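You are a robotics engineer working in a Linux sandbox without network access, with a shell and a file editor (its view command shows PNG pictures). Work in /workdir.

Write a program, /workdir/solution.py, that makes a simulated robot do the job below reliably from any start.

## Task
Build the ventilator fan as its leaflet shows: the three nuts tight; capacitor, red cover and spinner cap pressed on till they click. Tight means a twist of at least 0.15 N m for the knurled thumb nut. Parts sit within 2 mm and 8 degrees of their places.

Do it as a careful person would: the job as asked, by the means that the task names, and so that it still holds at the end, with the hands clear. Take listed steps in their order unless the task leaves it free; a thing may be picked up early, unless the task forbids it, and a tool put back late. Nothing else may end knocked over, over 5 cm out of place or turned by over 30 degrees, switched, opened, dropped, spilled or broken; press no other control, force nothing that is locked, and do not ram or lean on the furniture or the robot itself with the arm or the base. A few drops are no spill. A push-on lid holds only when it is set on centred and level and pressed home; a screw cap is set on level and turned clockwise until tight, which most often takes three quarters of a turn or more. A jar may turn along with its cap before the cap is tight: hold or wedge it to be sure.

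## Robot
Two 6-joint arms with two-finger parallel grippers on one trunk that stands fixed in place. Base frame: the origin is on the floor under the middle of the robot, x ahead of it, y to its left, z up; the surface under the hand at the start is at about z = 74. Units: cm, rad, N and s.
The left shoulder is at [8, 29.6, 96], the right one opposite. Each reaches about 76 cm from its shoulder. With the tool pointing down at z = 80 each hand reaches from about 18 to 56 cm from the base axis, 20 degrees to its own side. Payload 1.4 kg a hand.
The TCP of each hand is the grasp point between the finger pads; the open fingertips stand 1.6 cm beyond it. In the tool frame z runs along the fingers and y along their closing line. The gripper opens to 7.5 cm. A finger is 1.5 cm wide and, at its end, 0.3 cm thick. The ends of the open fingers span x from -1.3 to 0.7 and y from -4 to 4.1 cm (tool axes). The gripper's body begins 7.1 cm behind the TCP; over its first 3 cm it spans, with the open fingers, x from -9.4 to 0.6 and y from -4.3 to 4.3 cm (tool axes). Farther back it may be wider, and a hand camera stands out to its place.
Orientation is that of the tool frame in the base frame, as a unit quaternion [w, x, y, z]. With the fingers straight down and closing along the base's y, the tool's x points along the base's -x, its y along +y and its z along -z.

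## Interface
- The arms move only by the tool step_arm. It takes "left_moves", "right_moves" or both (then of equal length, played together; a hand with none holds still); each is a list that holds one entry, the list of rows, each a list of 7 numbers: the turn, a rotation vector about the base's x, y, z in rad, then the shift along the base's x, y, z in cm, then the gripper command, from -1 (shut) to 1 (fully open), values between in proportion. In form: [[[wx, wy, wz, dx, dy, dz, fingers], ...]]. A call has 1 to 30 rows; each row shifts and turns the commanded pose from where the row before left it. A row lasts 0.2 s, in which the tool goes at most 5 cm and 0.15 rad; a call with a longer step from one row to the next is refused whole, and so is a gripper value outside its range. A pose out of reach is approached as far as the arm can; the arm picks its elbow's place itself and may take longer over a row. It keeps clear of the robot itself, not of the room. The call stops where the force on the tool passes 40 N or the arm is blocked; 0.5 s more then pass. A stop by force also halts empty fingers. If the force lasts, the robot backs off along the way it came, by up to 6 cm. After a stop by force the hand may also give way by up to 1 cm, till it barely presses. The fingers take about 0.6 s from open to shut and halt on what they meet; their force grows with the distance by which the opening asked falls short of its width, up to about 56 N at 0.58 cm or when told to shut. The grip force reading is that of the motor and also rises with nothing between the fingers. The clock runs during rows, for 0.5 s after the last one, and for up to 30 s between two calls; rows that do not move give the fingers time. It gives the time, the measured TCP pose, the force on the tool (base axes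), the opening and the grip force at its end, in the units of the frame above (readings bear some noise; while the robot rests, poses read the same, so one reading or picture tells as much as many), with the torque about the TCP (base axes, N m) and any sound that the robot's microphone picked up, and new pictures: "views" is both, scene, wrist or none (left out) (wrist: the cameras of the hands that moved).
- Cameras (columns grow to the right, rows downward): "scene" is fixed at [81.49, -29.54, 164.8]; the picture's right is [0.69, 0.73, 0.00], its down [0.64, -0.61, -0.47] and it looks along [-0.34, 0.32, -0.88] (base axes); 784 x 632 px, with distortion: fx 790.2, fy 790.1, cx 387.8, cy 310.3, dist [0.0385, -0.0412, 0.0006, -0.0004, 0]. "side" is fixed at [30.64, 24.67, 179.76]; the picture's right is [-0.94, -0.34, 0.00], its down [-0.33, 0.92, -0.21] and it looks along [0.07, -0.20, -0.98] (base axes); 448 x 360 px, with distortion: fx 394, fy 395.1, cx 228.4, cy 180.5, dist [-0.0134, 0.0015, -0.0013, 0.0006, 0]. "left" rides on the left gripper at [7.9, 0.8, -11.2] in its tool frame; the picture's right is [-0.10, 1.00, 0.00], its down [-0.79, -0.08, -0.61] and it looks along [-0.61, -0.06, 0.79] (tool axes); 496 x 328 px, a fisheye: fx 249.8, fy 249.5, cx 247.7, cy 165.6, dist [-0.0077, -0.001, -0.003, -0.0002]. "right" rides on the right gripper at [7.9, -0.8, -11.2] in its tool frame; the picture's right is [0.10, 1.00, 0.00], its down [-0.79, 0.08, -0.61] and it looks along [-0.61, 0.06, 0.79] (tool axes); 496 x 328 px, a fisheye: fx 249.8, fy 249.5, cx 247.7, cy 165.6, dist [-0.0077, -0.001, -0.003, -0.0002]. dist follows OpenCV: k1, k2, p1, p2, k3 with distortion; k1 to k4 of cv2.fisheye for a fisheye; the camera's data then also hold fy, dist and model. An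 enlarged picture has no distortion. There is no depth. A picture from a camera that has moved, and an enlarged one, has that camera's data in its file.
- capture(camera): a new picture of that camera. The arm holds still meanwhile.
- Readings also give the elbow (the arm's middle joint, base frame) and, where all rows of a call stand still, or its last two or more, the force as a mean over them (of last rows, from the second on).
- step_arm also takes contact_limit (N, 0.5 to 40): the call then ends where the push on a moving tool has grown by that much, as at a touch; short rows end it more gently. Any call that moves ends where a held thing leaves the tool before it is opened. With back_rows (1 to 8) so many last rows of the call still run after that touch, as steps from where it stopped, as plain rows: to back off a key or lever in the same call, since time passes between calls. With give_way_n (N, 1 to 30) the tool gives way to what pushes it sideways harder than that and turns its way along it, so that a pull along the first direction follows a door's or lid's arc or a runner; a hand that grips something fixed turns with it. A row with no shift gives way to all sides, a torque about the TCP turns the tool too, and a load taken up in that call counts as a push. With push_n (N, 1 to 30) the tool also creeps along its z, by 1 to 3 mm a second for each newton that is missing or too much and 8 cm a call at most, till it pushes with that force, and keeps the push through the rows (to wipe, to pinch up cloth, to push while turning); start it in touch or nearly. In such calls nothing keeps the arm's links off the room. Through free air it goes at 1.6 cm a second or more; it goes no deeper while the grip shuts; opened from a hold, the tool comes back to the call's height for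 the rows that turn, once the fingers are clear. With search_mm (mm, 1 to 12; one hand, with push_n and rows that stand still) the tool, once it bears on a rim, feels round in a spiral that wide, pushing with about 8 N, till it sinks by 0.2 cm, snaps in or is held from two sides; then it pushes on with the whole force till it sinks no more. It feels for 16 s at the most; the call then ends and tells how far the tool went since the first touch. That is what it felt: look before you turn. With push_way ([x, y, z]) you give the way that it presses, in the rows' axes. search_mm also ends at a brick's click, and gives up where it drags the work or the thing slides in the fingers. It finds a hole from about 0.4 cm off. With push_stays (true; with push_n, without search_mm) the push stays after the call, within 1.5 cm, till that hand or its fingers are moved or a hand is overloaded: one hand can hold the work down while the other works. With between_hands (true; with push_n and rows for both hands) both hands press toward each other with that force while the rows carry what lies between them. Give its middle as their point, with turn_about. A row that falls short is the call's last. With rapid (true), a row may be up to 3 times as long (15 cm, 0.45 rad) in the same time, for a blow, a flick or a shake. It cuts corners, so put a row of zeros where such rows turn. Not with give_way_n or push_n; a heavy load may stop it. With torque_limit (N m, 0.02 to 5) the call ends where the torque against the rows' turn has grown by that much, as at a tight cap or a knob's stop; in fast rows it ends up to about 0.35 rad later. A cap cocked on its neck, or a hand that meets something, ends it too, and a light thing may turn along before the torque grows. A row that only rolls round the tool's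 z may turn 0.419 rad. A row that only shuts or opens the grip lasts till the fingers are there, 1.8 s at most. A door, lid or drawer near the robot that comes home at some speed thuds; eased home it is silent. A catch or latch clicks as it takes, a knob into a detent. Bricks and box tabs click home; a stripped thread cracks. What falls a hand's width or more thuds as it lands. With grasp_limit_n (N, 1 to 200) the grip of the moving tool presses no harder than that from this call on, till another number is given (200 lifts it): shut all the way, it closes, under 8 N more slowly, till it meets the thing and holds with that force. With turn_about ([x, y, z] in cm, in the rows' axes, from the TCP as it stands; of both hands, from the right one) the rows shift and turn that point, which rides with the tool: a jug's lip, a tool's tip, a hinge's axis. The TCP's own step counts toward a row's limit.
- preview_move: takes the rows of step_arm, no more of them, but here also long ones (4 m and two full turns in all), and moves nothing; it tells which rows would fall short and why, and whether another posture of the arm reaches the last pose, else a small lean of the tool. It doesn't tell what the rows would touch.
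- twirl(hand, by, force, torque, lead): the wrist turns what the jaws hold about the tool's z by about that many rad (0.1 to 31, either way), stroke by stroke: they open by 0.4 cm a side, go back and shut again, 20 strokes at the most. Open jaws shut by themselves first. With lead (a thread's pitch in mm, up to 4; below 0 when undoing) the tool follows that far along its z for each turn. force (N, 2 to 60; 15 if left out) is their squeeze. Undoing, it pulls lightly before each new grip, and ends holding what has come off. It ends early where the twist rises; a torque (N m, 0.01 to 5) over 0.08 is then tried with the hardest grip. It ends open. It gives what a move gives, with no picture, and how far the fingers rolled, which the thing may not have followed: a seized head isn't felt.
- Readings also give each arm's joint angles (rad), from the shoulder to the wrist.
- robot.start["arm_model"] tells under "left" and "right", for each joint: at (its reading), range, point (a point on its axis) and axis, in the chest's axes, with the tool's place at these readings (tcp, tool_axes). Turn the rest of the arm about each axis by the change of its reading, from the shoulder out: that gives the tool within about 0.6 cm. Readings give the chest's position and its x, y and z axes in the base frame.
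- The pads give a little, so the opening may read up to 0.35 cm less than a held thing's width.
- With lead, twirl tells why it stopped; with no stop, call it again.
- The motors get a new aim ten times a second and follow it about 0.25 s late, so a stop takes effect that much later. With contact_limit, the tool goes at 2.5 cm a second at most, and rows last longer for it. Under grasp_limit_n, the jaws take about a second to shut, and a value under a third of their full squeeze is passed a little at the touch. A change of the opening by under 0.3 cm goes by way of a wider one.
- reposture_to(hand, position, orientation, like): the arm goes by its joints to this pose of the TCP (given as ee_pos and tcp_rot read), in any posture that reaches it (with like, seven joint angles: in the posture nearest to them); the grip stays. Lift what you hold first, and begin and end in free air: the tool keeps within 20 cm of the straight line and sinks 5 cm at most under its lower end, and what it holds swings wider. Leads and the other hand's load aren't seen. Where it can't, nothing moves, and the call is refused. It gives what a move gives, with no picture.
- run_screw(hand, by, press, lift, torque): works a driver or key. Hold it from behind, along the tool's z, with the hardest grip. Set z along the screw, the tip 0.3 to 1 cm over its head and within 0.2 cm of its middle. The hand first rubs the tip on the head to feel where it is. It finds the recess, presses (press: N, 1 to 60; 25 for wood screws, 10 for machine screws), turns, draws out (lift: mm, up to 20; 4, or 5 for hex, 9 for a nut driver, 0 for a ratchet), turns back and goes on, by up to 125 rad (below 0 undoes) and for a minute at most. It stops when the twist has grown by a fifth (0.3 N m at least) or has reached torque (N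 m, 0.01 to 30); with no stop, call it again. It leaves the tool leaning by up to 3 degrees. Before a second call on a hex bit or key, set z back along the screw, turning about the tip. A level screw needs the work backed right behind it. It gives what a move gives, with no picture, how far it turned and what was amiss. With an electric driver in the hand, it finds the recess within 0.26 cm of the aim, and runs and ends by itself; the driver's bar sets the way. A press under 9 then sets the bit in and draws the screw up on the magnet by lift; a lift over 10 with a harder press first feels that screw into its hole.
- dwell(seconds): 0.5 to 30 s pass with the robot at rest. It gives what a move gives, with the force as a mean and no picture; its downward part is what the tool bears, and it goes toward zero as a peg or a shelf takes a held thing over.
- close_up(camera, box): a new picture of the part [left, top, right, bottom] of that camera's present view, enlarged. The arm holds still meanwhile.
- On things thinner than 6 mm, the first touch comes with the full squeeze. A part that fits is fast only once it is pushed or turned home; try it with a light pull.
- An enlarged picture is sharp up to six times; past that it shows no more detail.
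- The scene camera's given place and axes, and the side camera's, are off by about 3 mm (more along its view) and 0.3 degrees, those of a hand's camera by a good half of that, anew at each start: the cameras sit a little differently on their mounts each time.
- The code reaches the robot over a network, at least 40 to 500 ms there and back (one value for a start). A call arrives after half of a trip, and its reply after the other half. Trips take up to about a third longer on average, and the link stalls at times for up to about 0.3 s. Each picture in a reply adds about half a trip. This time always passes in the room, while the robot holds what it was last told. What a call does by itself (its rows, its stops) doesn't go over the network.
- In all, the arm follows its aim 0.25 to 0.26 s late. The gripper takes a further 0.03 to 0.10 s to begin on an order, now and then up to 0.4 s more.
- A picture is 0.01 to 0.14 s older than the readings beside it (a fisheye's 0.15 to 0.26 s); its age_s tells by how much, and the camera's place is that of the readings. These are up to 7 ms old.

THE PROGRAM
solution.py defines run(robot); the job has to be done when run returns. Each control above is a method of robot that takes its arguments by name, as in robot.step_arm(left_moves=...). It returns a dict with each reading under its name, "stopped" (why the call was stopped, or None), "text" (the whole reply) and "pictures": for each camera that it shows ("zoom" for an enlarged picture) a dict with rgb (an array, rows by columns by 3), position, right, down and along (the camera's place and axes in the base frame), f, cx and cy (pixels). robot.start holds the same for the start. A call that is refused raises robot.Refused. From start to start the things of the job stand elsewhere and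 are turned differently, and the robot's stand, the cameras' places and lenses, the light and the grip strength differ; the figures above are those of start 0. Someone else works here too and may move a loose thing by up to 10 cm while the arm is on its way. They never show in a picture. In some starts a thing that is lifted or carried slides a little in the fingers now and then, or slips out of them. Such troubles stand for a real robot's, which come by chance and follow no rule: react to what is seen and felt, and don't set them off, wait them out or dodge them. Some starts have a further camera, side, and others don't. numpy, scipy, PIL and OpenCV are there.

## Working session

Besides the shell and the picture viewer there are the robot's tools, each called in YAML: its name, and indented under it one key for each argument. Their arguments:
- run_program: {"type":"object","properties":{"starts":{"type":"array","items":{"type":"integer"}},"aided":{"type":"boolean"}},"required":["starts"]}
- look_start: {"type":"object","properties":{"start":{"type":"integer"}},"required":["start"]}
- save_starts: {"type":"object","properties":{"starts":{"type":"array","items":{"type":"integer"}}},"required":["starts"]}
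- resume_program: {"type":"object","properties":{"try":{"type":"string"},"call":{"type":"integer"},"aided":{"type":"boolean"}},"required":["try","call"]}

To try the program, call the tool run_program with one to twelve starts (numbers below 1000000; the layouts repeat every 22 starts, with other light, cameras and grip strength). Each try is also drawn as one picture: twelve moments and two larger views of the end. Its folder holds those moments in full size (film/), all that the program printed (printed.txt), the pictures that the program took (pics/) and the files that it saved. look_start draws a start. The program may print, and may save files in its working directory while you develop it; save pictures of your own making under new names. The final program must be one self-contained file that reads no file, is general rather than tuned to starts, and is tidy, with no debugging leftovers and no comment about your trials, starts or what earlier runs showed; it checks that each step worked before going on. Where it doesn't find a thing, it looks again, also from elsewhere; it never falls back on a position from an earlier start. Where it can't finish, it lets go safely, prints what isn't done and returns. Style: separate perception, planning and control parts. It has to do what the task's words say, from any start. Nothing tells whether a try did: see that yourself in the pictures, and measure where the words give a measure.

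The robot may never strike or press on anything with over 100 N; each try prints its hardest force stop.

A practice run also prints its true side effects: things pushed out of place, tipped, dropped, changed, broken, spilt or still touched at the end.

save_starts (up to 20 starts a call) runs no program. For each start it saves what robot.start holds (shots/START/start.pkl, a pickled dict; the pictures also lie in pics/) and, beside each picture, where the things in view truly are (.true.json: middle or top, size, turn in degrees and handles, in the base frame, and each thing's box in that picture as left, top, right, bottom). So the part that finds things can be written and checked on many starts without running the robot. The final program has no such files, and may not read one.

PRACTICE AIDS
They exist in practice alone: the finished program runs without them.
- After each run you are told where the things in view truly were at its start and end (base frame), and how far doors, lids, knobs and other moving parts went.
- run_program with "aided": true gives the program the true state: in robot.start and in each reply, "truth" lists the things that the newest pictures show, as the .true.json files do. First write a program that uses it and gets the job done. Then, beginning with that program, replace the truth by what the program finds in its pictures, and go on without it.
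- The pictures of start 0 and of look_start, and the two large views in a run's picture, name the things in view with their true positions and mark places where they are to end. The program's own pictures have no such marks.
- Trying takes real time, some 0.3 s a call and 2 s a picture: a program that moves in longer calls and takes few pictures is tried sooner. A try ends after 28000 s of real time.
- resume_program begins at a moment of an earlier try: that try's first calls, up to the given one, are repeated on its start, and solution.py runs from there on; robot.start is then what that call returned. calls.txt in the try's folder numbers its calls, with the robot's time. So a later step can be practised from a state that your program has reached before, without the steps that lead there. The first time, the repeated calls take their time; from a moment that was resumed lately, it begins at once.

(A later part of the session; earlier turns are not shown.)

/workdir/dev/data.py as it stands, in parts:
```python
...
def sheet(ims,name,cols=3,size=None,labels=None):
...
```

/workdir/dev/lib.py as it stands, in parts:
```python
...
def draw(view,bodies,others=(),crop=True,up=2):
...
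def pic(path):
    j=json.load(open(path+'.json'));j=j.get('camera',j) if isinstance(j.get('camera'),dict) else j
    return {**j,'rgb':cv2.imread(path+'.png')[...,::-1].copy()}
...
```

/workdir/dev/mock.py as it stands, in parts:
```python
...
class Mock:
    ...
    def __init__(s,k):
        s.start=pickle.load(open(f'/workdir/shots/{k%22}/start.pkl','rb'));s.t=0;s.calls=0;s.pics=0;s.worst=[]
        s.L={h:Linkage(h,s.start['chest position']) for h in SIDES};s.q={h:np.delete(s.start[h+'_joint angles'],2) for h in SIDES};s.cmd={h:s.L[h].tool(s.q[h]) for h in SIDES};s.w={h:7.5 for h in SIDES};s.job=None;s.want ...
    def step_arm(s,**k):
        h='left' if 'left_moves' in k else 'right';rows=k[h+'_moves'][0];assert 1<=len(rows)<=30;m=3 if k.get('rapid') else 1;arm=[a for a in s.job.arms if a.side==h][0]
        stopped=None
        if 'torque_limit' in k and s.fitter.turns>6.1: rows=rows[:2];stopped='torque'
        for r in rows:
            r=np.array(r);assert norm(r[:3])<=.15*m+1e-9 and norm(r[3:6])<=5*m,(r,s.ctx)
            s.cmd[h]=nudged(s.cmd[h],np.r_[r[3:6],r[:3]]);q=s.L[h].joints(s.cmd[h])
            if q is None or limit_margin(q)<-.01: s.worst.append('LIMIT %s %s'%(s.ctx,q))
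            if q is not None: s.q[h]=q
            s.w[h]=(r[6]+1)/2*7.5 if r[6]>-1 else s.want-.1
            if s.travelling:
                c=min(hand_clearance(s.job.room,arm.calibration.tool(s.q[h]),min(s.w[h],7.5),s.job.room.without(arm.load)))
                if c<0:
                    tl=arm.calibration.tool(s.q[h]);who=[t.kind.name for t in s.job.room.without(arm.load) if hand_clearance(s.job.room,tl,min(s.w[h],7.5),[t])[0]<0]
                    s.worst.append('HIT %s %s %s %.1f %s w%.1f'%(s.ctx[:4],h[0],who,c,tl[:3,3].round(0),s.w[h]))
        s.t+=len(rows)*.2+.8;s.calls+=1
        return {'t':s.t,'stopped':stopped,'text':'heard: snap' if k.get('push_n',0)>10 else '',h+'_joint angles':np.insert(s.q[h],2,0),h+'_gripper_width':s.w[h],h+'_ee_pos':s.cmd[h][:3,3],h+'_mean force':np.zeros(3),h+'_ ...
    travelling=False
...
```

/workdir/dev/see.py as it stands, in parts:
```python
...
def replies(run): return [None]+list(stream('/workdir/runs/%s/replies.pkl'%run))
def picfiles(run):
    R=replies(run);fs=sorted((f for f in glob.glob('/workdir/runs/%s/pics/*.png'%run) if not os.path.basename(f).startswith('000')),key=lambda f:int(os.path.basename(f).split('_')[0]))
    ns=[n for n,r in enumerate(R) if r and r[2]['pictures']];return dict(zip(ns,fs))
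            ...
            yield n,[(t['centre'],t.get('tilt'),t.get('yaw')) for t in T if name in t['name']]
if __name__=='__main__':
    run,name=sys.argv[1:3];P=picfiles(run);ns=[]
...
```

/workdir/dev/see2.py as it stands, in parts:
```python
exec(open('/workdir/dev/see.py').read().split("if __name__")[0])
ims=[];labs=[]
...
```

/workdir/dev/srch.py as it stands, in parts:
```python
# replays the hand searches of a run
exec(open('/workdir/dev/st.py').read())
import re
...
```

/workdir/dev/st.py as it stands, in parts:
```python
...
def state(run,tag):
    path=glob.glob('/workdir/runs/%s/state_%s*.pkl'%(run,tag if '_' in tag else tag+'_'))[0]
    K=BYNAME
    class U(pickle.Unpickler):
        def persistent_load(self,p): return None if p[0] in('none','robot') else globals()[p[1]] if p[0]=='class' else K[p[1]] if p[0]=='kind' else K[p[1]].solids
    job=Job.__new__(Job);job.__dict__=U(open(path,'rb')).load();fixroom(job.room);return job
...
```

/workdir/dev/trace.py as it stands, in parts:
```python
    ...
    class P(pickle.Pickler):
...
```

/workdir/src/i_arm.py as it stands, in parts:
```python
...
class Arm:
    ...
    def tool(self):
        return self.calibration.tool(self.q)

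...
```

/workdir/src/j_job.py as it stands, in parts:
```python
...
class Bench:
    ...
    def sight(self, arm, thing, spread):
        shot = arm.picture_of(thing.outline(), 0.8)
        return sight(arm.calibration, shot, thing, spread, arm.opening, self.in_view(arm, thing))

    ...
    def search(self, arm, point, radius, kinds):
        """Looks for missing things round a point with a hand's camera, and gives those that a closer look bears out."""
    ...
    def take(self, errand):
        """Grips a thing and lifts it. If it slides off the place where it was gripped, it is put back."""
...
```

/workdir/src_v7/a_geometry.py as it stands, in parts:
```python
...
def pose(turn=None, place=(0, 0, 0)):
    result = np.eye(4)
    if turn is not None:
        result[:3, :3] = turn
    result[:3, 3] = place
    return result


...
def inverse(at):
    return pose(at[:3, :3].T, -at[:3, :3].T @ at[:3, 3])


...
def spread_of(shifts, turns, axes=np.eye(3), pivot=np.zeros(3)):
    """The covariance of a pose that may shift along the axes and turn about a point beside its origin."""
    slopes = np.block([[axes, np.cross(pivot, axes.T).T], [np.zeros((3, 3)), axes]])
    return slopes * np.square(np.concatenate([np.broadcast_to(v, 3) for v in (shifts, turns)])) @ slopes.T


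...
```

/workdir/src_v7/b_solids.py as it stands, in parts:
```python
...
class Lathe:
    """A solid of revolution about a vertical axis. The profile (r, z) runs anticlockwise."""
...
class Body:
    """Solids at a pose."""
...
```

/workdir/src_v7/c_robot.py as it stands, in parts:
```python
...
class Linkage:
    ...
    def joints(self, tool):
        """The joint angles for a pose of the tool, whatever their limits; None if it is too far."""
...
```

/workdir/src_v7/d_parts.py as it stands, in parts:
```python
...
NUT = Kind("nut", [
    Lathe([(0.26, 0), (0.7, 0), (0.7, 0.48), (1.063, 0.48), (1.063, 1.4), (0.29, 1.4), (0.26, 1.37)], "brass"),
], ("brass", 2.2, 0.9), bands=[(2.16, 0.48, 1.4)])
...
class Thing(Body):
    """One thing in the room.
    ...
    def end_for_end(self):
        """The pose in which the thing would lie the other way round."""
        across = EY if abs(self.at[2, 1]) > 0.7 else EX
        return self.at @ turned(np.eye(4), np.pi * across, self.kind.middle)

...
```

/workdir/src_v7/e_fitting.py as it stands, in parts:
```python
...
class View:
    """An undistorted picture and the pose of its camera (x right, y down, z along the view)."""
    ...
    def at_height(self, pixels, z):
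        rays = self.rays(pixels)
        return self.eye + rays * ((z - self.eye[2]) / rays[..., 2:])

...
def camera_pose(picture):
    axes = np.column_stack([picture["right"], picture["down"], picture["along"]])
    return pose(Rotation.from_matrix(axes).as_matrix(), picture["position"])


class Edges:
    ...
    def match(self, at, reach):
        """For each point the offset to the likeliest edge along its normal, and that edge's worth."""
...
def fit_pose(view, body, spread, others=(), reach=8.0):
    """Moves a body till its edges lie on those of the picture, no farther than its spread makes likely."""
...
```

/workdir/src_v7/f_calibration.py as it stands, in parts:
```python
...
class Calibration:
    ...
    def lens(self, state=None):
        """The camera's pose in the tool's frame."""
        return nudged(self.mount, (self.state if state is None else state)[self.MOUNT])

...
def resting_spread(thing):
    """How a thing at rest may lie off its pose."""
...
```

```bash
cd /workdir && cat dev/st.py; ls runs/022_start339/*.pkl | tr '\n' ' '; grep -l "nut\[[^]]*\] T1[78]" runs/0[12]*/trace.txt; sed -n 395,803p src/h_planning.py
```

```text
exec(open('/workdir/dev/bundle.py').read())
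def fixroom(r):
    if not hasattr(r,'set_aside'): r.set_aside=[]
    if not hasattr(r,'workplace'): r.workplace=upright(*r.of_kind(BOARD)[0].at[:2,3],TABLE,yaw_of(r.of_kind(LEAFLET)[0].at))
def state(run,tag):
    path=glob.glob('/workdir/runs/%s/state_%s*.pkl'%(run,tag if '_' in tag else tag+'_'))[0]
    K=BYNAME
    class U(pickle.Unpickler):
        def persistent_load(self,p): return None if p[0] in('none','robot') else globals()[p[1]] if p[0]=='class' else K[p[1]] if p[0]=='kind' else K[p[1]].solids
    job=Job.__new__(Job);job.__dict__=U(open(path,'rb')).load();fixroom(job.room);return job
def topview(room,name='a',extra=(),s=12):
    im=np.full((100*s,70*s,3),255,np.uint8)
    P=lambda p:np.round(np.stack([(p[:,0]-15)*s,(52-p[:,1])*s],1)).astype(np.int32)
    for t in list(room.things)+list(extra):
        o=t.outline();o=o[o[:,2]<TABLE+12] if getattr(t,'kind',None) is LEAFLET else o
        cv2.polylines(im,[cv2.convexHull(P(o))],True,(0,0,0) if isinstance(t,Thing) else (255,0,0),1)
        if isinstance(t,Thing): cv2.putText(im,t.kind.name.split()[-1][:4],tuple(P(t.middle[None])[0].tolist()),0,.4,(0,0,255),1)
    return im
runs/022_start339/fits.pkl runs/022_start339/replies.pkl runs/022_start339/state_f_121.pkl runs/022_start339/state_p_44.pkl runs/022_start339/state_r_1107.pkl runs/022_start339/state_r_1273.pkl runs/022_start339/state_r_1444.pkl runs/022_start339/state_r_580.pkl runs/022_start339/state_r_591.pkl runs/022_start339/state_r_784.pkl runs/022_start339/state_r_940.pkl runs/022_start339/state_s0_171.pkl runs/022_start339/state_s10_538.pkl runs/022_start339/state_s11_569.pkl runs/022_start339/state_s12_719.pkl runs/022_start339/state_s1_216.pkl runs/022_start339/state_s2_242.pkl runs/022_start339/state_s3_271.pkl runs/022_start339/state_s4_318.pkl runs/022_start339/state_s5_368.pkl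 runs/022_start339/state_s6_389.pkl runs/022_start339/state_s7_436.pkl runs/022_start339/state_s8_468.pkl runs/022_start339/state_s9_496.pkl 

class Errand:
    """Takes a thing to a free spot and stands it upright there, for one of the takers to go on with.

    sequel makes the errand that has to be possible from there.
    """

    rise = 1.5

    def __init__(self, room, arm, thing, takers=(), keep_clear=(), sequel=None):
        self.room, self.arm, self.thing = room, arm, thing
        self.takers, self.keep_clear, self.sequel = takers or [arm], keep_clear, sequel
        self.grip, self.cost, self.prospects = None, np.inf, {}

    def grips(self):
        return band_grips(self.room, self.thing, LEANS)

    def spots(self):
        return free_spots(self.room, self.arm, self.thing, self.takers, self.keep_clear)

    def places(self, hold):
        return resting_places(self.thing.kind, np.eye(3), self.spots)

    def onward(self, at):
        """A cost for going on from a pose; None if the sequel is not possible from there with some margin."""
        if not self.sequel:
            return 0.0
        left, room = Thing(self.thing.kind, at), self.room.cleared_of(self.thing)
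        left.misses = 2
        yaw = yaw_of(at) % left.kind.period if left.kind.period and abs(at[2, 2]) > 0.9 else 0
        key = tuple(np.r_[left.middle[:2], 4 * at[:2, 2], 4 * yaw].round())
        if key not in self.prospects:
            self.prospects[key] = min(self.sequel(room, arm, left).plan().cost for arm in self.takers) - left.misses
        return 0.3 * self.prospects[key] if np.isfinite(self.prospects[key]) else None

    def release(self, hold, width, drop=0.0, onward=None):
        """The best pose in which to let the thing go, and its cost.

        That is over its place by drop or, where the fingertips reach past its underside, by as much as they need.
        """
        tips = hold @ np.array([(x, y * (width / 2 + 0.55), FINGERTIP, 1) for x in (-0.55, 0.6) for y in (-1, 1)]).T
        places = [(cost, at, max(drop, TABLE + 0.08 - (at[2] @ tips).min())) for cost, at in self.places(hold)]
        places = [(cost + 4 * gap, shifted(at, gap * EZ)) for cost, at, gap in places if gap < 0.7]
        return best_release(self.room, self.arm, hold, width, places, self.rise, self.room.without(self.thing),
                            onward or self.onward)

    def destination(self):
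        """Where to let the thing go, as it truly lies in the fingers; None if there is no such pose."""
        places = (self.release(self.arm.hold, self.arm.grip.width, drop, onward)[0]
                  for onward in (self.onward, lambda at: 0.0) for drop in (0, 0.15, 0.3, 0.5))
        return next((place for place in places if place is not None), None)

    def sort_of(self, hold):
        """What the release depends on."""
        return tuple(hold[2].round(1))

    def plan(self, near=None):
        costs = {}

        def release_cost(grip):
            key = grip.width, self.sort_of(grip.hold)
            if key not in costs:
                costs[key] = self.release(grip.hold, grip.width)[1]
            return costs[key] if np.isfinite(costs[key]) else None

        self.grip, self.cost = best_grip(self.room, self.arm, self.thing, self.grips(), release_cost, near)
        self.cost += self.thing.misses
        return self


class Moving(Errand):
    """Takes a thing to a free spot and leaves it lying as it does."""

    def grips(self):
        return plain_grips(self.room, self.thing)

    def places(self, hold):
        return resting_places(self.thing.kind, self.thing.at[:3, :3], self.spots)

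    def sort_of(self, hold):
        return tuple((self.thing.at @ hold)[2].round(1))


class Tipping(Moving):
    """Takes a thing that stands on its head to a free spot and lays it on its side."""

    def grips(self):
        return (grip for grip in super().grips() if grip.slack < 0.01)

    def places(self, hold):
        upended = rot(swing(self.thing.at[:3, 2], -EZ)) @ self.thing.at[:3, :3]
        return [place for sign in (1, -1)
                for place in resting_places(self.thing.kind, upended @ rot(sign * np.pi / 2 * hold[:3, 1]), self.spots)]


class Raking(Errand):
    """Drags a low thing a few cm with the fingertips, to where the fingers can get round it."""

    LENGTH = 4.5

    def grips(self):
        """The fingers come down as a fork or shut; far out they lie on their side.

        They touch the ground behind the thing or, where they cannot get that far, bear on its top.
        """
        thing, width = self.thing, 2 * min(self.thing.kind.radius, self.thing.kind.height)
        ground, corners = self.room.support(thing.middle), thing.outline() - thing.middle
        shapes = [(tilt, 0.0, opening) for tilt in degrees(0, 50, 10) for opening in (0.5 * width, 0.0)]
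        shapes += [(tilt, roll, 0.0) for tilt in degrees(54, 69, 3) for roll in degrees(-90, 90, 15) if abs(roll) > 0.4]
        for (tilt, roll, opening), heading in itertools.product(shapes, degrees(0, 350, 10)):
            turn = tool_turn(heading, tilt) @ rot(roll * EZ)
            tips = np.array([(x, y, FINGERTIP) for x in (-0.55, 0.6) for y in (-0.22, 0.22)]) @ turn.T
            low = tips[tips[:, 2] < tips[:, 2].min() + 0.05].mean(0) if tilt else turn @ [0.6, 0, FINGERTIP]
            for skew, on_top in itertools.product((0.0, 0.35, -0.35), {False, bool(roll) and thing.tilt < 0.1}):
                way = -rot((heading + skew) * EZ)[:, 0]
                back = -(corners @ way).min()
                tip = thing.middle - way * (0.5 * back if on_top else back + 0.6)
                tip[2] = ground + (thing.kind.height - 0.25 if on_top else 0.15)
                cost = tilt + abs(skew) + 0.7 * (opening == 0) + on_top * (3 + abs(abs(roll) - 0.8))
                grip = Grip(np.eye(4), pose(turn, tip - low), 0.0, cost)
                grip.opening, grip.way, grip.stroke, grip.on_top = opening, -EZ, self.LENGTH * way, on_top
                yield grip

    def run_up_cost(self, grip):
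        """A cost for how much farther back the fingers must come down to clear the thing."""
        for distance in np.arange(0, 2.5, 0.3):
            tool = shifted(grip.tool, -distance * unit(grip.stroke))
            if grip.on_top or hand_clearance(self.room, tool, grip.opening, [self.thing])[0] > 0.3:
                grip.tool, grip.end = tool, shifted(grip.tool, grip.stroke - 0.5 * distance * unit(grip.stroke))
                return distance
        return None

    def stroke_cost(self, grip):
        room, thing, others = self.room, self.thing, self.room.without(self.thing)
        gaps = [load_clearance(room, thing.kind, shifted(thing.at, part * grip.stroke + 0.35 * EZ), others)
                for part in (0, 0.33, 0.67, 1)]
        blocked = min(gaps) < min(gaps[0], 0.1) - 0.1 or gaps[-1] < 0.1
        if blocked or room.support(thing.middle + 1.2 * grip.stroke) != room.support(thing.middle):
            return None
        tools = [shifted(tool, rise * EZ) for tool in (grip.tool, (grip.tool + grip.end) / 2, grip.end) for rise in (0, 2)]
        return None if awkwardness(self.arm, tools) is None else crowding(room, tools, grip.opening, others)

    def outlook(self, grip):
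        """A cost for taking the thing after a stroke or, if that is still not possible, for its distance."""
        key = tuple(grip.stroke.round(1))
        if key not in self.prospects:
            left, room = Thing(self.thing.kind, shifted(self.thing.at, grip.stroke)), self.room.cleared_of(self.thing)
            self.prospects[key] = min(min(best_grip(room, arm, left, plain_grips(room, left))[1],
                                          0.15 * norm(left.middle - arm.linkage.base)) for arm in self.takers)
        return self.prospects[key]

    def plan(self, near=None):
        low = self.thing.outline()[:, 2].max() < self.room.support(self.thing.middle) + 2.9
        self.grip, self.cost = cheapest(self.grips() if low else [], partial(reach_cost, self.arm, near, 0),
                                        self.run_up_cost, self.stroke_cost,
                                        partial(lookout_cost, self.room, self.arm, self.thing), self.outlook)
        return self


class Fitting(Errand):
    """Takes a part to its place on the frame."""

    def __init__(self, room, arm, thing, step):
        super().__init__(room, arm, thing)
        self.step, self.rise = step, step.gates[0] + 2.4

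    def grips(self):
        return band_grips(self.room, self.thing, self.step.leans)

    def places(self, hold):
        return [(2 * short, shifted(at, short * EZ)) for short in np.arange(0, self.step.short + 0.01, 0.125)
                for at in turns_of(self.room.frame.at @ self.step.place, self.step.period)]

    def sort_of(self, hold):
        return super().sort_of(hold), round(10 * (yaw_of(hold @ pose(DOWN)) % self.step.period)) if self.step.period else 0


class Siting(Errand):
    """Takes the frame to where both arms work well."""

    def __init__(self, room, arm, site):
        super().__init__(room, arm, room.frame)
        self.site = site

    def places(self, hold):
        return [(10 * abs(yaw), self.site @ upright(0, 0, 0, yaw)) for yaw in (0, 0.06, -0.06)]

    def sort_of(self, hold):
        return tuple(hold[:3].round(2).ravel())


def site_cost(at):
    """The frame stands best in the middle, with no stud between the shaft and the robot."""
    x, y = np.abs(at[:2, 3] - SITE)
    stud, holder = carry(at, [[*stud, 0] for stud in STUDS])[:, 0].min(), carry(at, [*HOLDER, 0])[0]
    return 0.1 * x * x + 0.06 * y * y + 0.8 * max(0, 30.5 - stud) + 0.6 * max(0, 27.5 - holder)


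def in_the_way(room, site):
    """The things that lie where the frame is to stand."""
    plate = Thing(FRAME, site)
    return [thing for thing in room.without(room.frame)
            if footprint_distance(plate, carry(thing.at, thing.kind.cloud)).min() < 1.0]


def choose_site(room, arms):
    """A pose for the frame to which an arm can bring it, with as little as can be to clear away."""
    frame = room.frame
    sites = [upright(*SITE + shift, TABLE, yaw) for shift in pixel_grid([-2, -8], [6, 8], 5)
             for yaw in yaw_of(frame.at) + degrees(-80, 80, 20)]

    def clearing(site):
        things = in_the_way(room, site)
        cost = sum(7 if thing.kind is ROTOR else 2.5 for thing in things)
        free = all(thing in room.loose() for thing in things) and room.holds(Thing(FRAME, site).outline(), 3).all()
        return cost if free else None

    def carrying(site):
        if site is frame.at:
            return 0.0
        cost = min(Siting(room.cleared_of(*in_the_way(room, site)), arm, site).plan().cost for arm in arms)
        return 1 + 0.3 * cost if np.isfinite(cost) else None

    return cheapest([frame.at, *sites], site_cost, clearing, carrying)[0]


def first_feasible(*groups):
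    """The cheapest errand of the first group that has one which can be done."""
    for errands in groups:
        best = min((errand.plan() for errand in errands), key=lambda errand: errand.cost, default=None)
        if best and best.grip:
            return best
    return None


def removal(room, arms, thing, keep_clear):
    """An errand that takes a thing out of the way."""
    return first_feasible([Errand(room, arm, thing, arms, keep_clear) for arm in arms],
                          [Moving(room, arm, thing, arms, keep_clear) for arm in arms])


def ways_on(room, arm, thing, step, takers):
    """The errands that bring a thing nearer to its place, the most direct one first."""
    fitting = partial(Fitting, step=step)
    standing = [] if thing.kind is ROTOR else [Errand(room, arm, thing, takers, sequel=fitting)]
    if thing.tilt > 2.3 and not thing.kind.two_ended:
        others = [Tipping(room, arm, thing, takers), Moving(room, arm, thing, takers, sequel=Tipping)]
    elif abs(thing.at[2, 2]) < 0.25:
        others = [Moving(room, arm, thing, takers, sequel=Errand if standing else fitting)]
    else:
        others = []
    return [fitting(room, arm, thing), *standing, *others]


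def next_errand(room, arms, step):
    """The errand that fits a part for a step, or else one that brings it to lie better."""
    if not (things := room.loose(step.kind)):
        return None
    hold = pose(DOWN, EZ * (step.kind.bands[0][2] + FINGERTIP - 0.4))
    takers = [arm for arm in arms if Fitting(room, arm, things[0], step).release(hold, 2.0)[0] is not None] or arms
    ways = [ways_on(room, arm, thing, step, takers) for arm in arms for thing in things]
    return first_feasible(*([way[k] for way in ways if k < len(way)] for k in range(4)))


def raking_errand(room, arms, step):
    return first_feasible([Raking(room, arm, thing, arms) for arm in arms for thing in room.loose(step.kind)])


def roundabout_errand(room, arms, step):
    """For a part that cannot be taken: an errand that drags it, or removes a neighbour that is in the way."""
    things = room.loose(step.kind)
    gaps = {other: min(norm(other.middle - thing.middle) for thing in things) - other.kind.radius
            for other in room.loose() if things and other not in things}
    for planner in (next_errand, raking_errand):
        if errand := planner(room, arms, step):
            return errand
        obstacles = sorted((other for other in gaps if gaps[other] < 16), key=gaps.get)[:5]
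        if not planner(room.cleared_of(*obstacles), arms, step):
            continue
        for other in obstacles[::-1]:
            rest = [obstacle for obstacle in obstacles if obstacle is not other]
            if rest and planner(room.cleared_of(*rest), arms, step):
                obstacles = rest
        for other in obstacles:
            if errand := removal(room, arms, other, [Thing(PROPELLER, pose(None, other.middle))]):
                return errand
    return None


def nut_stroke(room, arm, step, hold, things):
    """A nut's pose at the start of the longest clockwise stroke that the hand can make, and the stroke's angle."""
    places = turns_of(room.frame.at @ step.place, 0)[::-1]
    free = [awkwardness(arm, [at @ hold, shifted(at @ hold, 3.5 * EZ)]) is not None
            and crowding(room, [at @ hold], NUT_OPENING, things) is not None
            and crowding(room, [at @ hold], NUT_OPENING, room.of_kind(ROTOR), 0.4) is not None for at in places]
    runs = [len(list(itertools.takewhile(bool, free[k:] + free[:k]))) - 1 for k in range(len(free))]
    first, count = int(np.argmax(runs)), min(max(runs), 17)
    if count < 4:
        return None, 0.0
    return places[(first + (max(runs) - count) // 2) % len(places)], count * 2 * np.pi / len(places)


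# ======================================================================================
# Planning: viewpoints and routes
# ======================================================================================

def viewpoint(room, arm, point, distance, swerve=0.0, tilt=0.1):
    """A pose of the tool, high over all things, from which its camera sees a point; None if there is none."""
    way = (point - arm.linkage.base) * [1, 1, 0]
    turn = tool_turn(np.arctan2(way[1], way[0]) + swerve, tilt)
    best = pose(turn, point - turn @ (arm.calibration.lens()[:3, 3] + distance * np.array([-0.35, 0, 0.94])))
    for pull, height in itertools.product(sorted(range(-8, 30, 2), key=abs), (87, 92)):
        tool = shifted(best, EZ * max(0, height - best[2, 3]) - pull * unit(way))
        off_shoulder = norm((tool @ arm.calibration.lens())[:3, 3] - arm.linkage.base) > 11.5
        if off_shoulder and arm.calibration.readings(tool, 0.08) is not None:
            if min(hand_clearance(room, tool, WIDEST, room.things)) > 1.9:
                return tool
    return None


def folded(swivel):
    return np.array([swivel, -0.45, 1.9, 1.5, np.pi / 2, 0])


def focus_of(camera):
    """The point of the table at which a camera looks."""
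    eye, axis = camera[:3, 3], camera[:3, 2]
    return eye + axis * (TABLE - eye[2]) / axis[2]


def out_of_view(linkage, camera):
    """The folded posture in which an arm hides least of what a camera looks at, and one that shows the rest."""
    eye, shifts = camera[:3, 3], pixel_grid([-30, -30], [30, 30], 24) @ [EX, EY]
    rays, weights = unit(focus_of(camera) + shifts - eye), np.exp(-(norm(shifts) / 20) ** 2)

    def hidden(swivel):
        tool, joints = linkage.chain(folded(swivel))
        limbs = strung(np.vstack([joints, tool[:3, 3]]), 3) - eye
        return norm(np.cross(limbs[:, None], rays)).min(0) < 7

    swivels = [0.0, 0.5] if linkage.sign > 0 else [0.5, 0.0, -0.6, -1.2, 1.1]
    first = min(swivels, key=lambda swivel: weights @ hidden(swivel))
    if weights @ hidden(first) < 0.03 * weights.sum():
        return folded(first), folded(first)
    return folded(first), folded(min(swivels, key=lambda swivel: weights @ (hidden(swivel) & hidden(first))))


def raised(arm, tool, height):
    """Joint readings for the tool lifted to a height, and drawn in as far as that takes."""
    tool = shifted(tool, EZ * max(0, height - tool[2, 3]))
    inward = unit((arm.linkage.base - tool[:3, 3]) * [1, 1, 0])
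    for margin, pull in itertools.product((0.12, 0.02), sorted(range(-12, 25), key=abs)):
        q = arm.calibration.readings(shifted(tool, inward * pull), margin)
        if q is not None:
            return q
    return None


def room_to_open(room, arm, opening):
    """Joint readings for the least rise after which the fingers can go to an opening; None if they need none."""
    for rise in range(0, 12, 2):
        q = raised(arm, arm.tool, arm.tool[2, 3] + rise) if rise else arm.q
        if q is not None and all(hand_clearance(room, arm.calibration.tool(q), width, room.things)[0] > 0.7
                                 for width in np.linspace(arm.opening, opening, 4)):
            return q if rise else None
    return None


def ways_over(room, arm, goal):
    """Lists of joint readings that lead to the goal's: straight, and then ever higher and away from the wall."""
    ends = arm.tool, arm.calibration.tool(goal)
    off_wall = [shifted(tool, min(0, WALL - 12 - room.local(tool[:3, 3])[1]) * room.workplace[:3, 1]) for tool in ends]
    yield [arm.q, goal]
    for height in range(80, 101, 4):
        up, down = ([raised(arm, tool, rung) for rung in range(80, height + 1, 4)
                     if rung == height or rung > tool[2, 3] + 3] for tool in ends)
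        vias = up + [raised(arm, tool, height) for tool in off_wall] + down[::-1]
        yield [arm.q, *(q for q in vias if q is not None), goal]


def route(room, arm, goal):
    """Joint readings along the lowest way to the goal's on which the hand and its load stay clear."""
    things = room.without(arm.load)

    def gaps(q):
        tool = arm.calibration.tool(q)
        loads = [shifted(tool, -droop * EZ) @ inverse(arm.hold) for droop in (0, 1.5) if arm.load]
        return np.array([*hand_clearance(room, tool, max(arm.opening, arm.asked), things),
                         *(load_clearance(room, arm.load.kind, at, things) for at in loads)])

    ends = [(arm.linkage.tool(q)[:3, 3], gaps(q)) for q in (arm.q, goal)]
    best, best_risk = None, np.inf
    for path in ways_over(room, arm, goal):
        risks = np.zeros(1)
        for q in strung(np.array(path), 0.04):
            place, free = arm.linkage.tool(q)[:3, 3], gaps(q)
            wanted = np.min([at_end - 0.15 + 0.3 * norm((place - end)[:2]) for end, at_end in ends], 0)
            risks = np.maximum(risks, (np.minimum(wanted, 1.8) - free) / (np.maximum(free, 0) + 0.3))
            if risks.sum() >= best_risk:
                break
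        if risks.sum() < best_risk:
            best, best_risk = path, risks.sum() - 0.03
        if best_risk < 0:
            break
    return best
```

```bash
cd /workdir && cat > dev/tnut.py <<'E'
exec(open('/workdir/dev/st.py').read())
exec(open('/workdir/dev/see.py').read().split("\n",2)[2].split("if __name__")[0])
import re
for run in sys.argv[1:]:
    lines=open('runs/%s/trace.txt'%run).read().splitlines()
    states=sorted((int(re.search(r'_(\d+)\.pkl',p).group(1)),p.split('state_')[1][:-4]) for p in glob.glob('runs/%s/state_*.pkl'%run))
    R=replies(run);P=picfiles(run);take=None
    for l in lines:
        m=re.match(r'(\d+) \d+\s+take \w+ ([LR]) nut\[([^\]]*)\](.*)',l)
        if m: take=m;continue
        if take and 'held' in l: take=None
        if take and re.match(r'\d+ \d+\s+fit nut',l):
            n=int(l.split()[0])
            if n not in P: continue
            job=state(run,[t for k,t in states if k<=n][-1]);arm=job.arms[take.group(2)=='R']
            picture=pic(P[n][:-4]);picture.update({k:np.array(v) for k,v in picture.items() if k in('position','right','down','along')})
            q=arm.linkage.joints(camera_pose(picture)@inverse(arm.calibration.mount))
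            opening=[r[2][arm.side+'_gripper_width'] for r in R[1:n+1] if arm.side+'_gripper_width' in r[2]][-1]
            if opening<2.5: continue
            if take.group(4).startswith(' T'): print(run,n,'tilted');continue
            thing=Thing(NUT,pose(None,np.array(take.group(3).split(),float)),0.5)
            sc=[]
            for at in (thing.at,thing.end_for_end()):
                thing.at=at
                f=sight(arm.calibration,(picture,q),thing,resting_spread(thing),opening,[]);sc.append(f.score)
            print(run,n,np.array(sc),'ratio %.2f'%(sc[1]/sc[0]),l.split()[4:6],flush=True)
E
export OPENBLAS_NUM_THREADS=1; (python3 dev/tnut.py $(ls runs | grep ^022) > /tmp/a.txt 2>&1 &  python3 dev/tnut.py $(ls runs | grep ^021) > /tmp/b.txt 2>&1; wait); cat /tmp/a.txt /tmp/b.txt | awk '{print $0}' | sort -k6 -n | awk '{for(i=1;i<=NF;i++) if($i=="ratio") print $(i+1),$0}' | sort -n | awk 'NR<4 || $1>0.62' | cut -c1-100; cat /tmp/a.txt /tmp/b.txt | wc -l; grep -v ratio /tmp/a.txt /tmp/b.txt | head
```

```text
0.39 021_start319 698 [0.45 0.17] ratio 0.39 ['s0.45', 'sh1.00']
0.39 022_start332 763 [0.33 0.13] ratio 0.39 ['s0.33', 'sh1.00']
0.42 021_start325 494 [0.43 0.18] ratio 0.42 ['s0.43', 'sh1.00']
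0.64 021_start318 710 [0.33 0.21] ratio 0.64 ['s0.33', 'sh1.00']
0.72 021_start322 747 [0.41 0.3 ] ratio 0.72 ['s0.48', 'sh1.00']
0.79 022_start336 549 [0.08 0.06] ratio 0.79 ['s0.08', 'sh1.00']
0.90 022_start336 554 [0.07 0.06] ratio 0.90 ['s0.06', 'sh1.00']
0.97 021_start322 766 [0.07 0.07] ratio 0.97 ['s0.56', 'sh1.00']
1.05 021_start328 563 [0.01 0.01] ratio 1.05 ['s0.01', 'sh1.00']
1.06 021_start328 565 [0.01 0.01] ratio 1.06 ['s0.55', 'sh1.00']
1.15 022_start329 1078 [0.19 0.22] ratio 1.15 ['s0.35', 'sh0.78']
1.30 021_start328 559 [0.01 0.02] ratio 1.30 ['s0.01', 'sh0.82']
74
/tmp/a.txt:Traceback (most recent call last):
/tmp/a.txt:  File "/workdir/dev/tnut.py", line 26, in <module>
/tmp/a.txt:                                           ~~~~~^~~~~~
/tmp/a.txt:ZeroDivisionError: float division by zero
/tmp/b.txt:021_start325 642 tilted
/tmp/b.txt:Traceback (most recent call last):
/tmp/b.txt:  File "/workdir/dev/tnut.py", line 26, in <module>
/tmp/b.txt:                                           ~~~~~^~~~~~
/tmp/b.txt:ZeroDivisionError: float division by zero
```

```bash
cd /workdir && sed -i 's|sc\[1\]/sc\[0\]|sc[1]/(sc[0]+1e-6)|' dev/tnut.py; export OPENBLAS_NUM_THREADS=1; (python3 dev/tnut.py 022_start339 022_start337 022_start338 022_start346 022_start351 > /tmp/a.txt 2>&1 &  python3 dev/tnut.py 021_start329 $(ls runs | grep ^020) > /tmp/b.txt 2>&1; wait); grep 339 /tmp/a.txt | cut -c1-100;  cat /tmp/a.txt /tmp/b.txt | awk '{for(i=1;i<=NF;i++) if($i=="ratio") print $(i+1),$0}' | sort -n | awk '$1>0.62' | cut -c1-100; cat /tmp/a.txt /tmp/b.txt | wc -l; grep -v ratio /tmp/a.txt /tmp/b.txt | head
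```

```text
022_start339 47 [0.39 0.17] ratio 0.45 ['s0.40', 'sh1.00']
022_start339 572 [0.4 0.2] ratio 0.49 ['s0.40', 'sh1.00']
022_start339 583 [0.39 0.21] ratio 0.54 ['s0.38', 'sh1.00']
022_start339 594 [0.38 0.17] ratio 0.46 ['s0.45', 'sh0.96']
022_start339 614 [0.39 0.23] ratio 0.57 ['s0.39', 'sh1.00']
022_start339 733 [0.3 0.3] ratio 1.00 ['s0.32', 'sh1.00']
022_start339 787 [0.31 0.32] ratio 1.03 ['s0.32', 'sh1.00']
022_start339 952 [0.31 0.27] ratio 0.89 ['s0.32', 'sh1.00']
022_start339 1119 [0.31 0.28] ratio 0.88 ['s0.32', 'sh1.00']
022_start339 1286 [0.31 0.29] ratio 0.93 ['s0.32', 'sh1.00']
022_start339 1457 [0.3  0.28] ratio 0.93 ['s0.32', 'sh1.00']
0.64 020_start298 628 [0.38 0.24] ratio 0.64 ['s0.39', 'sh1.00']
0.64 020_start306 890 [0.34 0.22] ratio 0.64 ['s0.41', 'sh1.00']
0.64 022_start337 546 [0.36 0.23] ratio 0.64 ['s0.36', 'sh1.00']
0.71 020_start306 637 [0.28 0.2 ] ratio 0.71 ['s0.28', 'sh1.00']
0.88 022_start339 1119 [0.31 0.28] ratio 0.88 ['s0.32', 'sh1.00']
0.89 022_start339 952 [0.31 0.27] ratio 0.89 ['s0.32', 'sh1.00']
0.93 022_start339 1286 [0.31 0.29] ratio 0.93 ['s0.32', 'sh1.00']
0.93 022_start339 1457 [0.3  0.28] ratio 0.93 ['s0.32', 'sh1.00']
1.00 022_start339 733 [0.3 0.3] ratio 1.00 ['s0.32', 'sh1.00']
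1.03 022_start339 787 [0.31 0.32] ratio 1.03 ['s0.32', 'sh1.00']
69
/tmp/a.txt:022_start337 781 tilted
/tmp/b.txt:020_start303 797 tilted
```

```bash
cd /workdir && cat > /tmp/t.py <<'E'
exec(open('/workdir/dev/st.py').read())
exec(open('/workdir/dev/see.py').read().split("\n",2)[2].split("if __name__")[0])
run='022_start339';P=picfiles(run);ims=[]
for n,st,xy in ((733,'s12',(34,18.4)),(787,'r_784',(36.1,37.1)),(1119,'r_1107',None),(614,'r_591',(45.8,32.4))):
    job=state(run,st) if '_' not in st else state(run,st);arm=job.arms[0]
    picture=pic(P[n][:-4]);picture.update({k:np.array(v) for k,v in picture.items() if k in('position','right','down','along')})
    q=arm.linkage.joints(camera_pose(picture)@inverse(arm.calibration.mount))
    view=View(picture,arm.calibration.tool(q)@arm.calibration.lens())
    c=view.at_height(view.size/2,74.7)
    thing=Thing(NUT,pose(None,(*c[:2],74)),0.5)
    for at in (thing.at,thing.end_for_end()):
        thing.at=at
        f=sight(arm.calibration,(picture,q),thing,resting_spread(thing),3.8,[]);print(n,f.score)
        ims.append(draw(view,[Body(NUT.solids,f.at)]))
sheet(ims,'see',4,320)
E
python3 /tmp/t.py; sed -n 1,95p src/b_solids.py
```

```text
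733 0.2986113443513921
733 0.2958335041428636
787 0.3062985106415769
787 0.316980811865707
1119 0.3145663636576364
1119 0.2843558914860021
614 0.3937357694300671
614 0.22531852662792387
# ======================================================================================
# Solids: they give the edges that a camera sees, ray hits and distances
# ======================================================================================

def strung(corners, spacing):
    """Points along the line through some corners."""
    return np.vstack([np.linspace(a, b, 1 + int(norm(b - a) / spacing), endpoint=False)
                      for a, b in itertools.pairwise(corners)])


class Lathe:
    """A solid of revolution about a vertical axis. The profile (r, z) runs anticlockwise."""

    def __init__(self, profile, colour, x=0.0, y=0.0, smooth=(), blind=(), weight=1.0):
        self.profile = np.array(profile, float)
        self.colours = [colour] * len(profile) if isinstance(colour, str) else list(colour)
        self.origin = np.array([x, y, 0.0])
        self.smooth, self.blind, self.weight = set(smooth), set(blind), weight
        self.steps = np.roll(self.profile, -1, 0) - self.profile
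        self.normals = unit(self.steps[:, ::-1] * [1, -1])
        (self.bore, self.low), (self.radius, self.high) = self.profile.min(0), self.profile.max(0)
        self.middle = self.origin + EZ * (self.low + self.high) / 2
        self.reach = np.hypot(self.radius, (self.high - self.low) / 2)

    def edges(self, eye, spacing):
        eye = eye - self.origin
        for k, (r, z) in enumerate(self.profile):
            if r < 0.05 or k in self.blind:
                continue
            angles = np.linspace(0, 2 * np.pi, max(10, int(2 * np.pi * r / spacing)), endpoint=False)
            out = np.stack([np.cos(angles), np.sin(angles), 0 * angles], 1)
            points = out * r + EZ * z
            sight = eye - points
            before, after = (((out * n[0] + EZ * n[1]) * sight).sum(1) > 0
                             for n in (self.normals[k - 1], self.normals[k]))
            weights = np.where(before != after, 1.0, 0.0 if k in self.smooth else 0.5 * before)
            yield points + self.origin, np.cross(EZ, out), weights * self.weight
        across, bearing = np.hypot(*eye[:2]), np.arctan2(eye[1], eye[0])
        for (r, z), step, normal in zip(self.profile, self.steps, self.normals):
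            if normal[0] < 0.3:
                continue
            cosine = (normal[0] * r + normal[1] * (z - eye[2])) / (normal[0] * max(across, 1e-6))
            count = int(norm(step) / spacing + 0.5)
            if abs(cosine) >= 1 or not count:
                continue
            along = (np.arange(count)[:, None] + 0.5) / count
            for angle in (bearing + np.arccos(cosine), bearing - np.arccos(cosine)):
                out = np.array([np.cos(angle), np.sin(angle), 0])
                way = out * step[0] + EZ * step[1]
                yield (self.origin + out * r + EZ * z + along * way, np.tile(unit(way), (count, 1)),
                       np.full(count, self.weight))

    def cast(self, eye, rays):
        """Distance along each unit ray to its first hit, and the index of the face hit."""
        eye = eye - self.origin
        (r, z), (dr, dz) = self.profile.T, self.steps.T
        flat = np.abs(dz) < 1e-6
        slope = dr / np.where(flat, 1, dz)
        base, rise = r + slope * (eye[2] - z), rays[:, 2:]
        square, mixed = (rays[:, :2] ** 2).sum(1)[:, None], (rays[:, :2] @ eye[:2])[:, None]
        a, b, c = square - (slope * rise) ** 2, mixed - base * slope * rise, eye[:2] @ eye[:2] - base ** 2
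        with np.errstate(all="ignore"):
            root = np.sqrt(b * b - a * c)
            best = np.full(a.shape, np.inf)
            for t in ((-b - root) / a, (-b + root) / a):
                part = (eye[2] + t * rise - z) / dz
                best = np.where(~flat & (t > 0) & (part >= 0) & (part <= 1) & (t < best), t, best)
            t = (z - eye[2]) / rise
            part = (np.sqrt(square * t * t + 2 * mixed * t + eye[:2] @ eye[:2]) - r) / dr
            best = np.where(flat & (t > 0) & (part >= 0) & (part <= 1), t, best)
        return best.min(1), best.argmin(1)

    def distance(self, points):
        points = points - self.origin
        r = np.hypot(points[..., 0], points[..., 1])
        across = np.maximum(r - self.radius, self.bore - r) if self.bore > 1.0 else r - self.radius
        along = np.maximum(self.low - points[..., 2], points[..., 2] - self.high)
        return np.where((across > 0) & (along > 0), np.hypot(across, along), np.maximum(across, along))

    def outline(self):
        angles = np.linspace(0, 2 * np.pi, 16, endpoint=False)
        ring = np.stack([np.cos(angles), np.sin(angles), 0 * angles], 1)
        return np.vstack([self.origin + ring * r + EZ * z for r, z in self.profile])

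    def cloud(self):
        """Points on the surface, close enough together to tell when a finger meets it."""
        rings = []
        for r, _, z in strung(np.insert(np.vstack([self.profile, self.profile[:1]]), 1, 0, axis=1), 0.5):
            angles = np.linspace(0, 2 * np.pi, max(6, int(2 * np.pi * r / 0.4)), endpoint=False)
            rings.append(self.origin + np.stack([r * np.cos(angles), r * np.sin(angles), z + 0 * angles], 1))
        return np.vstack(rings)


class Hull:
    """A convex solid given by its corners. It hides and blocks, but shows no edges."""
```

View /workdir/v/see.jpg

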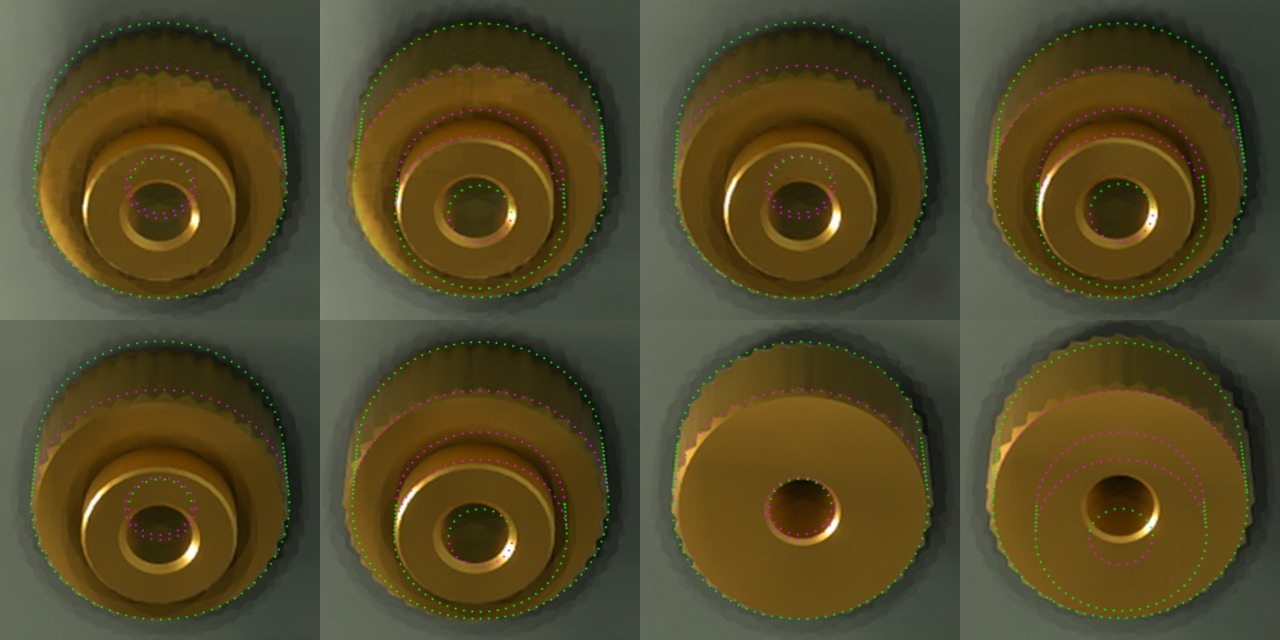

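```bash
cd /workdir && cat > /tmp/t.py <<'E'
exec(open('/workdir/dev/st.py').read())
exec(open('/workdir/dev/see.py').read().split("\n",2)[2].split("if __name__")[0])
run='022_start339';P=picfiles(run);V=[]
for n,st in ((733,'s12'),(787,'r_784'),(1119,'r_1107')):
    job=state(run,st);arm=job.arms[0]
    picture=pic(P[n][:-4]);picture.update({k:np.array(v) for k,v in picture.items() if k in('position','right','down','along')})
    q=arm.linkage.joints(camera_pose(picture)@inverse(arm.calibration.mount))
    view=View(picture,arm.calibration.tool(q)@arm.calibration.lens())
    c=view.at_height(view.size/2,74.7)
    thing=Thing(NUT,pose(None,(*c[:2],74)),0.5);thing.at=thing.end_for_end()
    thing.at=sight(arm.calibration,(picture,q),thing,resting_spread(thing),3.8,[]).at
    V.append((view,thing))
for r in (0.61,0.63,0.65,0.67,0.7):
    row=[]
    for h in (0.3,0.35,0.4,0.45,0.5):
        S=[Lathe([(0.26, 0), (r, 0), (r, h), (1.063, h), (1.063, 1.4), (0.29, 1.4), (0.26, 1.37)], "brass")]
        row.append(np.mean([fit_pose(v,Body(S,t.at),spread_of([.1,.1,.2],0.002)).score for v,t in V]))
    print(r,np.array(row))
E
python3 /tmp/t.py
```

```text
0.61 [0.34 0.36 0.37 0.38 0.36]
0.63 [0.36 0.38 0.4  0.39 0.36]
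0.65 [0.36 0.39 0.42 0.4  0.36]
0.67 [0.34 0.37 0.36 0.34 0.32]
0.7 [0.34 0.34 0.33 0.31 0.3 ]
```

```bash
cd /workdir && rm -rf src_v8 && cp -r src src_v8 && export OPENBLAS_NUM_THREADS=1 && for v in "0.4" "0.46"; do cp src_v8/d_parts.py src/; sed -i "s|(0.7, 0), (0.7, 0.48), (1.063, 0.48)|(0.65, 0), (0.65, 0.4), (1.063, $v)|" src/d_parts.py; (python3 dev/tnut.py 022_start339 022_start337 022_start338 022_start346 > /tmp/a.txt 2>&1 &  python3 dev/tnut.py 020_start298 020_start306 021_start322 021_start318 > /tmp/b.txt 2>&1; wait); echo $v; cat /tmp/a.txt /tmp/b.txt | tr -d '[]' | awk '$5=="ratio" && $3>0.2{print $6,$1,$2,$3,$4}' | sort -n | awk '{if($1<0.8){s+=$4;n++} if($1>0.6) print} END{print "mean upright",s/n,n}'; done
```

```text
0.4
0.61 022_start337 803 0.37 0.23
0.64 022_start338 529 0.4 0.26
0.65 020_start306 910 0.38 0.24
0.67 021_start318 545 0.37 0.25
0.67 022_start339 583 0.36 0.24
0.68 022_start337 686 0.29 0.19
0.68 022_start337 705 0.33 0.23
0.68 022_start338 731 0.37 0.25
0.68 022_start346 680 0.36 0.24
0.69 022_start338 713 0.34 0.23
0.69 022_start339 614 0.37 0.26
0.70 020_start306 637 0.29 0.2
0.72 020_start298 705 0.35 0.25
0.72 022_start346 517 0.36 0.26
0.73 020_start306 565 0.38 0.28
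0.73 022_start337 546 0.34 0.25
0.75 020_start306 769 0.36 0.27
0.76 020_start306 890 0.32 0.24
0.78 021_start318 710 0.32 0.25
0.81 021_start322 747 0.41 0.33
0.82 020_start298 628 0.36 0.3
1.31 022_start339 1119 0.32 0.42
1.33 022_start339 952 0.31 0.41
1.37 022_start339 1457 0.31 0.42
1.37 022_start339 787 0.31 0.42
1.41 022_start339 1286 0.3 0.43
1.41 022_start339 733 0.3 0.43
mean upright 0.367812 32
0.46
0.61 020_start298 705 0.36 0.22
0.62 020_start306 565 0.39 0.24
0.63 020_start306 769 0.37 0.24
0.63 022_start337 705 0.34 0.21
0.63 022_start346 517 0.36 0.23
0.67 022_start337 546 0.35 0.24
0.69 020_start298 628 0.37 0.26
0.69 021_start318 710 0.33 0.23
0.71 020_start306 890 0.33 0.24
0.75 020_start306 637 0.28 0.21
0.77 021_start322 747 0.41 0.31
1.21 022_start339 1119 0.32 0.38
1.21 022_start339 952 0.31 0.37
1.31 022_start339 1286 0.31 0.4
1.32 022_start339 1457 0.3 0.4
1.34 022_start339 733 0.3 0.4
1.34 022_start339 787 0.31 0.41
mean upright 0.379118 34
```

```bash
cd /workdir && grep -h "SETBACK" runs/01[6-9]_*/trace.txt runs/02*/trace.txt | sed 's/.*SETBACK //' | cut -c1-60 | sort | uniq -c | sort -rn | head -40; ls -d runs/01[6-9]_* runs/02* | wc -l; grep -c "slipped out" runs/01[6-9]_*/trace.txt runs/02*/trace.txt | grep -v ":0"
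```

```text
     44 the frame is not where it was
     27 no way to take the tube
     19 no way to take the bearing
     15 the stator is not to be found
     10 the end shield is not to be found
      9 the tube is not where it was
      9 the fuse carrier is not where it was
      8 the left arm was stopped on its way: stopped in row 14 (left
      7 the bearing is not where it was
      7 no way to take the spinner cap
      5 no good grip on the bearing
      4 the stator is not where it was
      4 the spinner cap is not where it was
      4 the nut does not go in
      4 the fingers do not get to the tube
      4 no good grip on the fuse carrier
      3 the fingers missed the tube
      3 the fingers do not get to the spinner cap
      3 no good grip on the spinner cap
      2 the red cover is not where it was
      2 the nut slipped out of the fingers
      2 the nut is not where it was
      2 the nut is not in its place
      2 the left arm was stopped on its way: stopped in row 13 (left
      2 the fuse carrier is not to be found
      2 the fuse carrier does not sit right
      2 the fingers do not get to the red cover
      2 the end shield slipped out of the fingers
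      2 the end shield is not where it was
      2 no way to take the rotor
      2 no good grip on the tube
      2 no good grip on the nut
      2 no good grip on the end shield
      1 the stator slipped out of the fingers
      1 the spinner cap is not in its place
      1 the rotor is not where it was
      1 the rotor does not lie right in the fingers
      1 the propeller is not where it was
      1 the left arm was stopped on its way: stopped in row 12 (left
      1 the left arm was stopped on its way: stopped in row 11 (left
61
runs/016_start232/trace.txt:1
runs/020_start288/trace.txt:1
runs/021_start321/trace.txt:1
runs/022_start339/trace.txt:2
```

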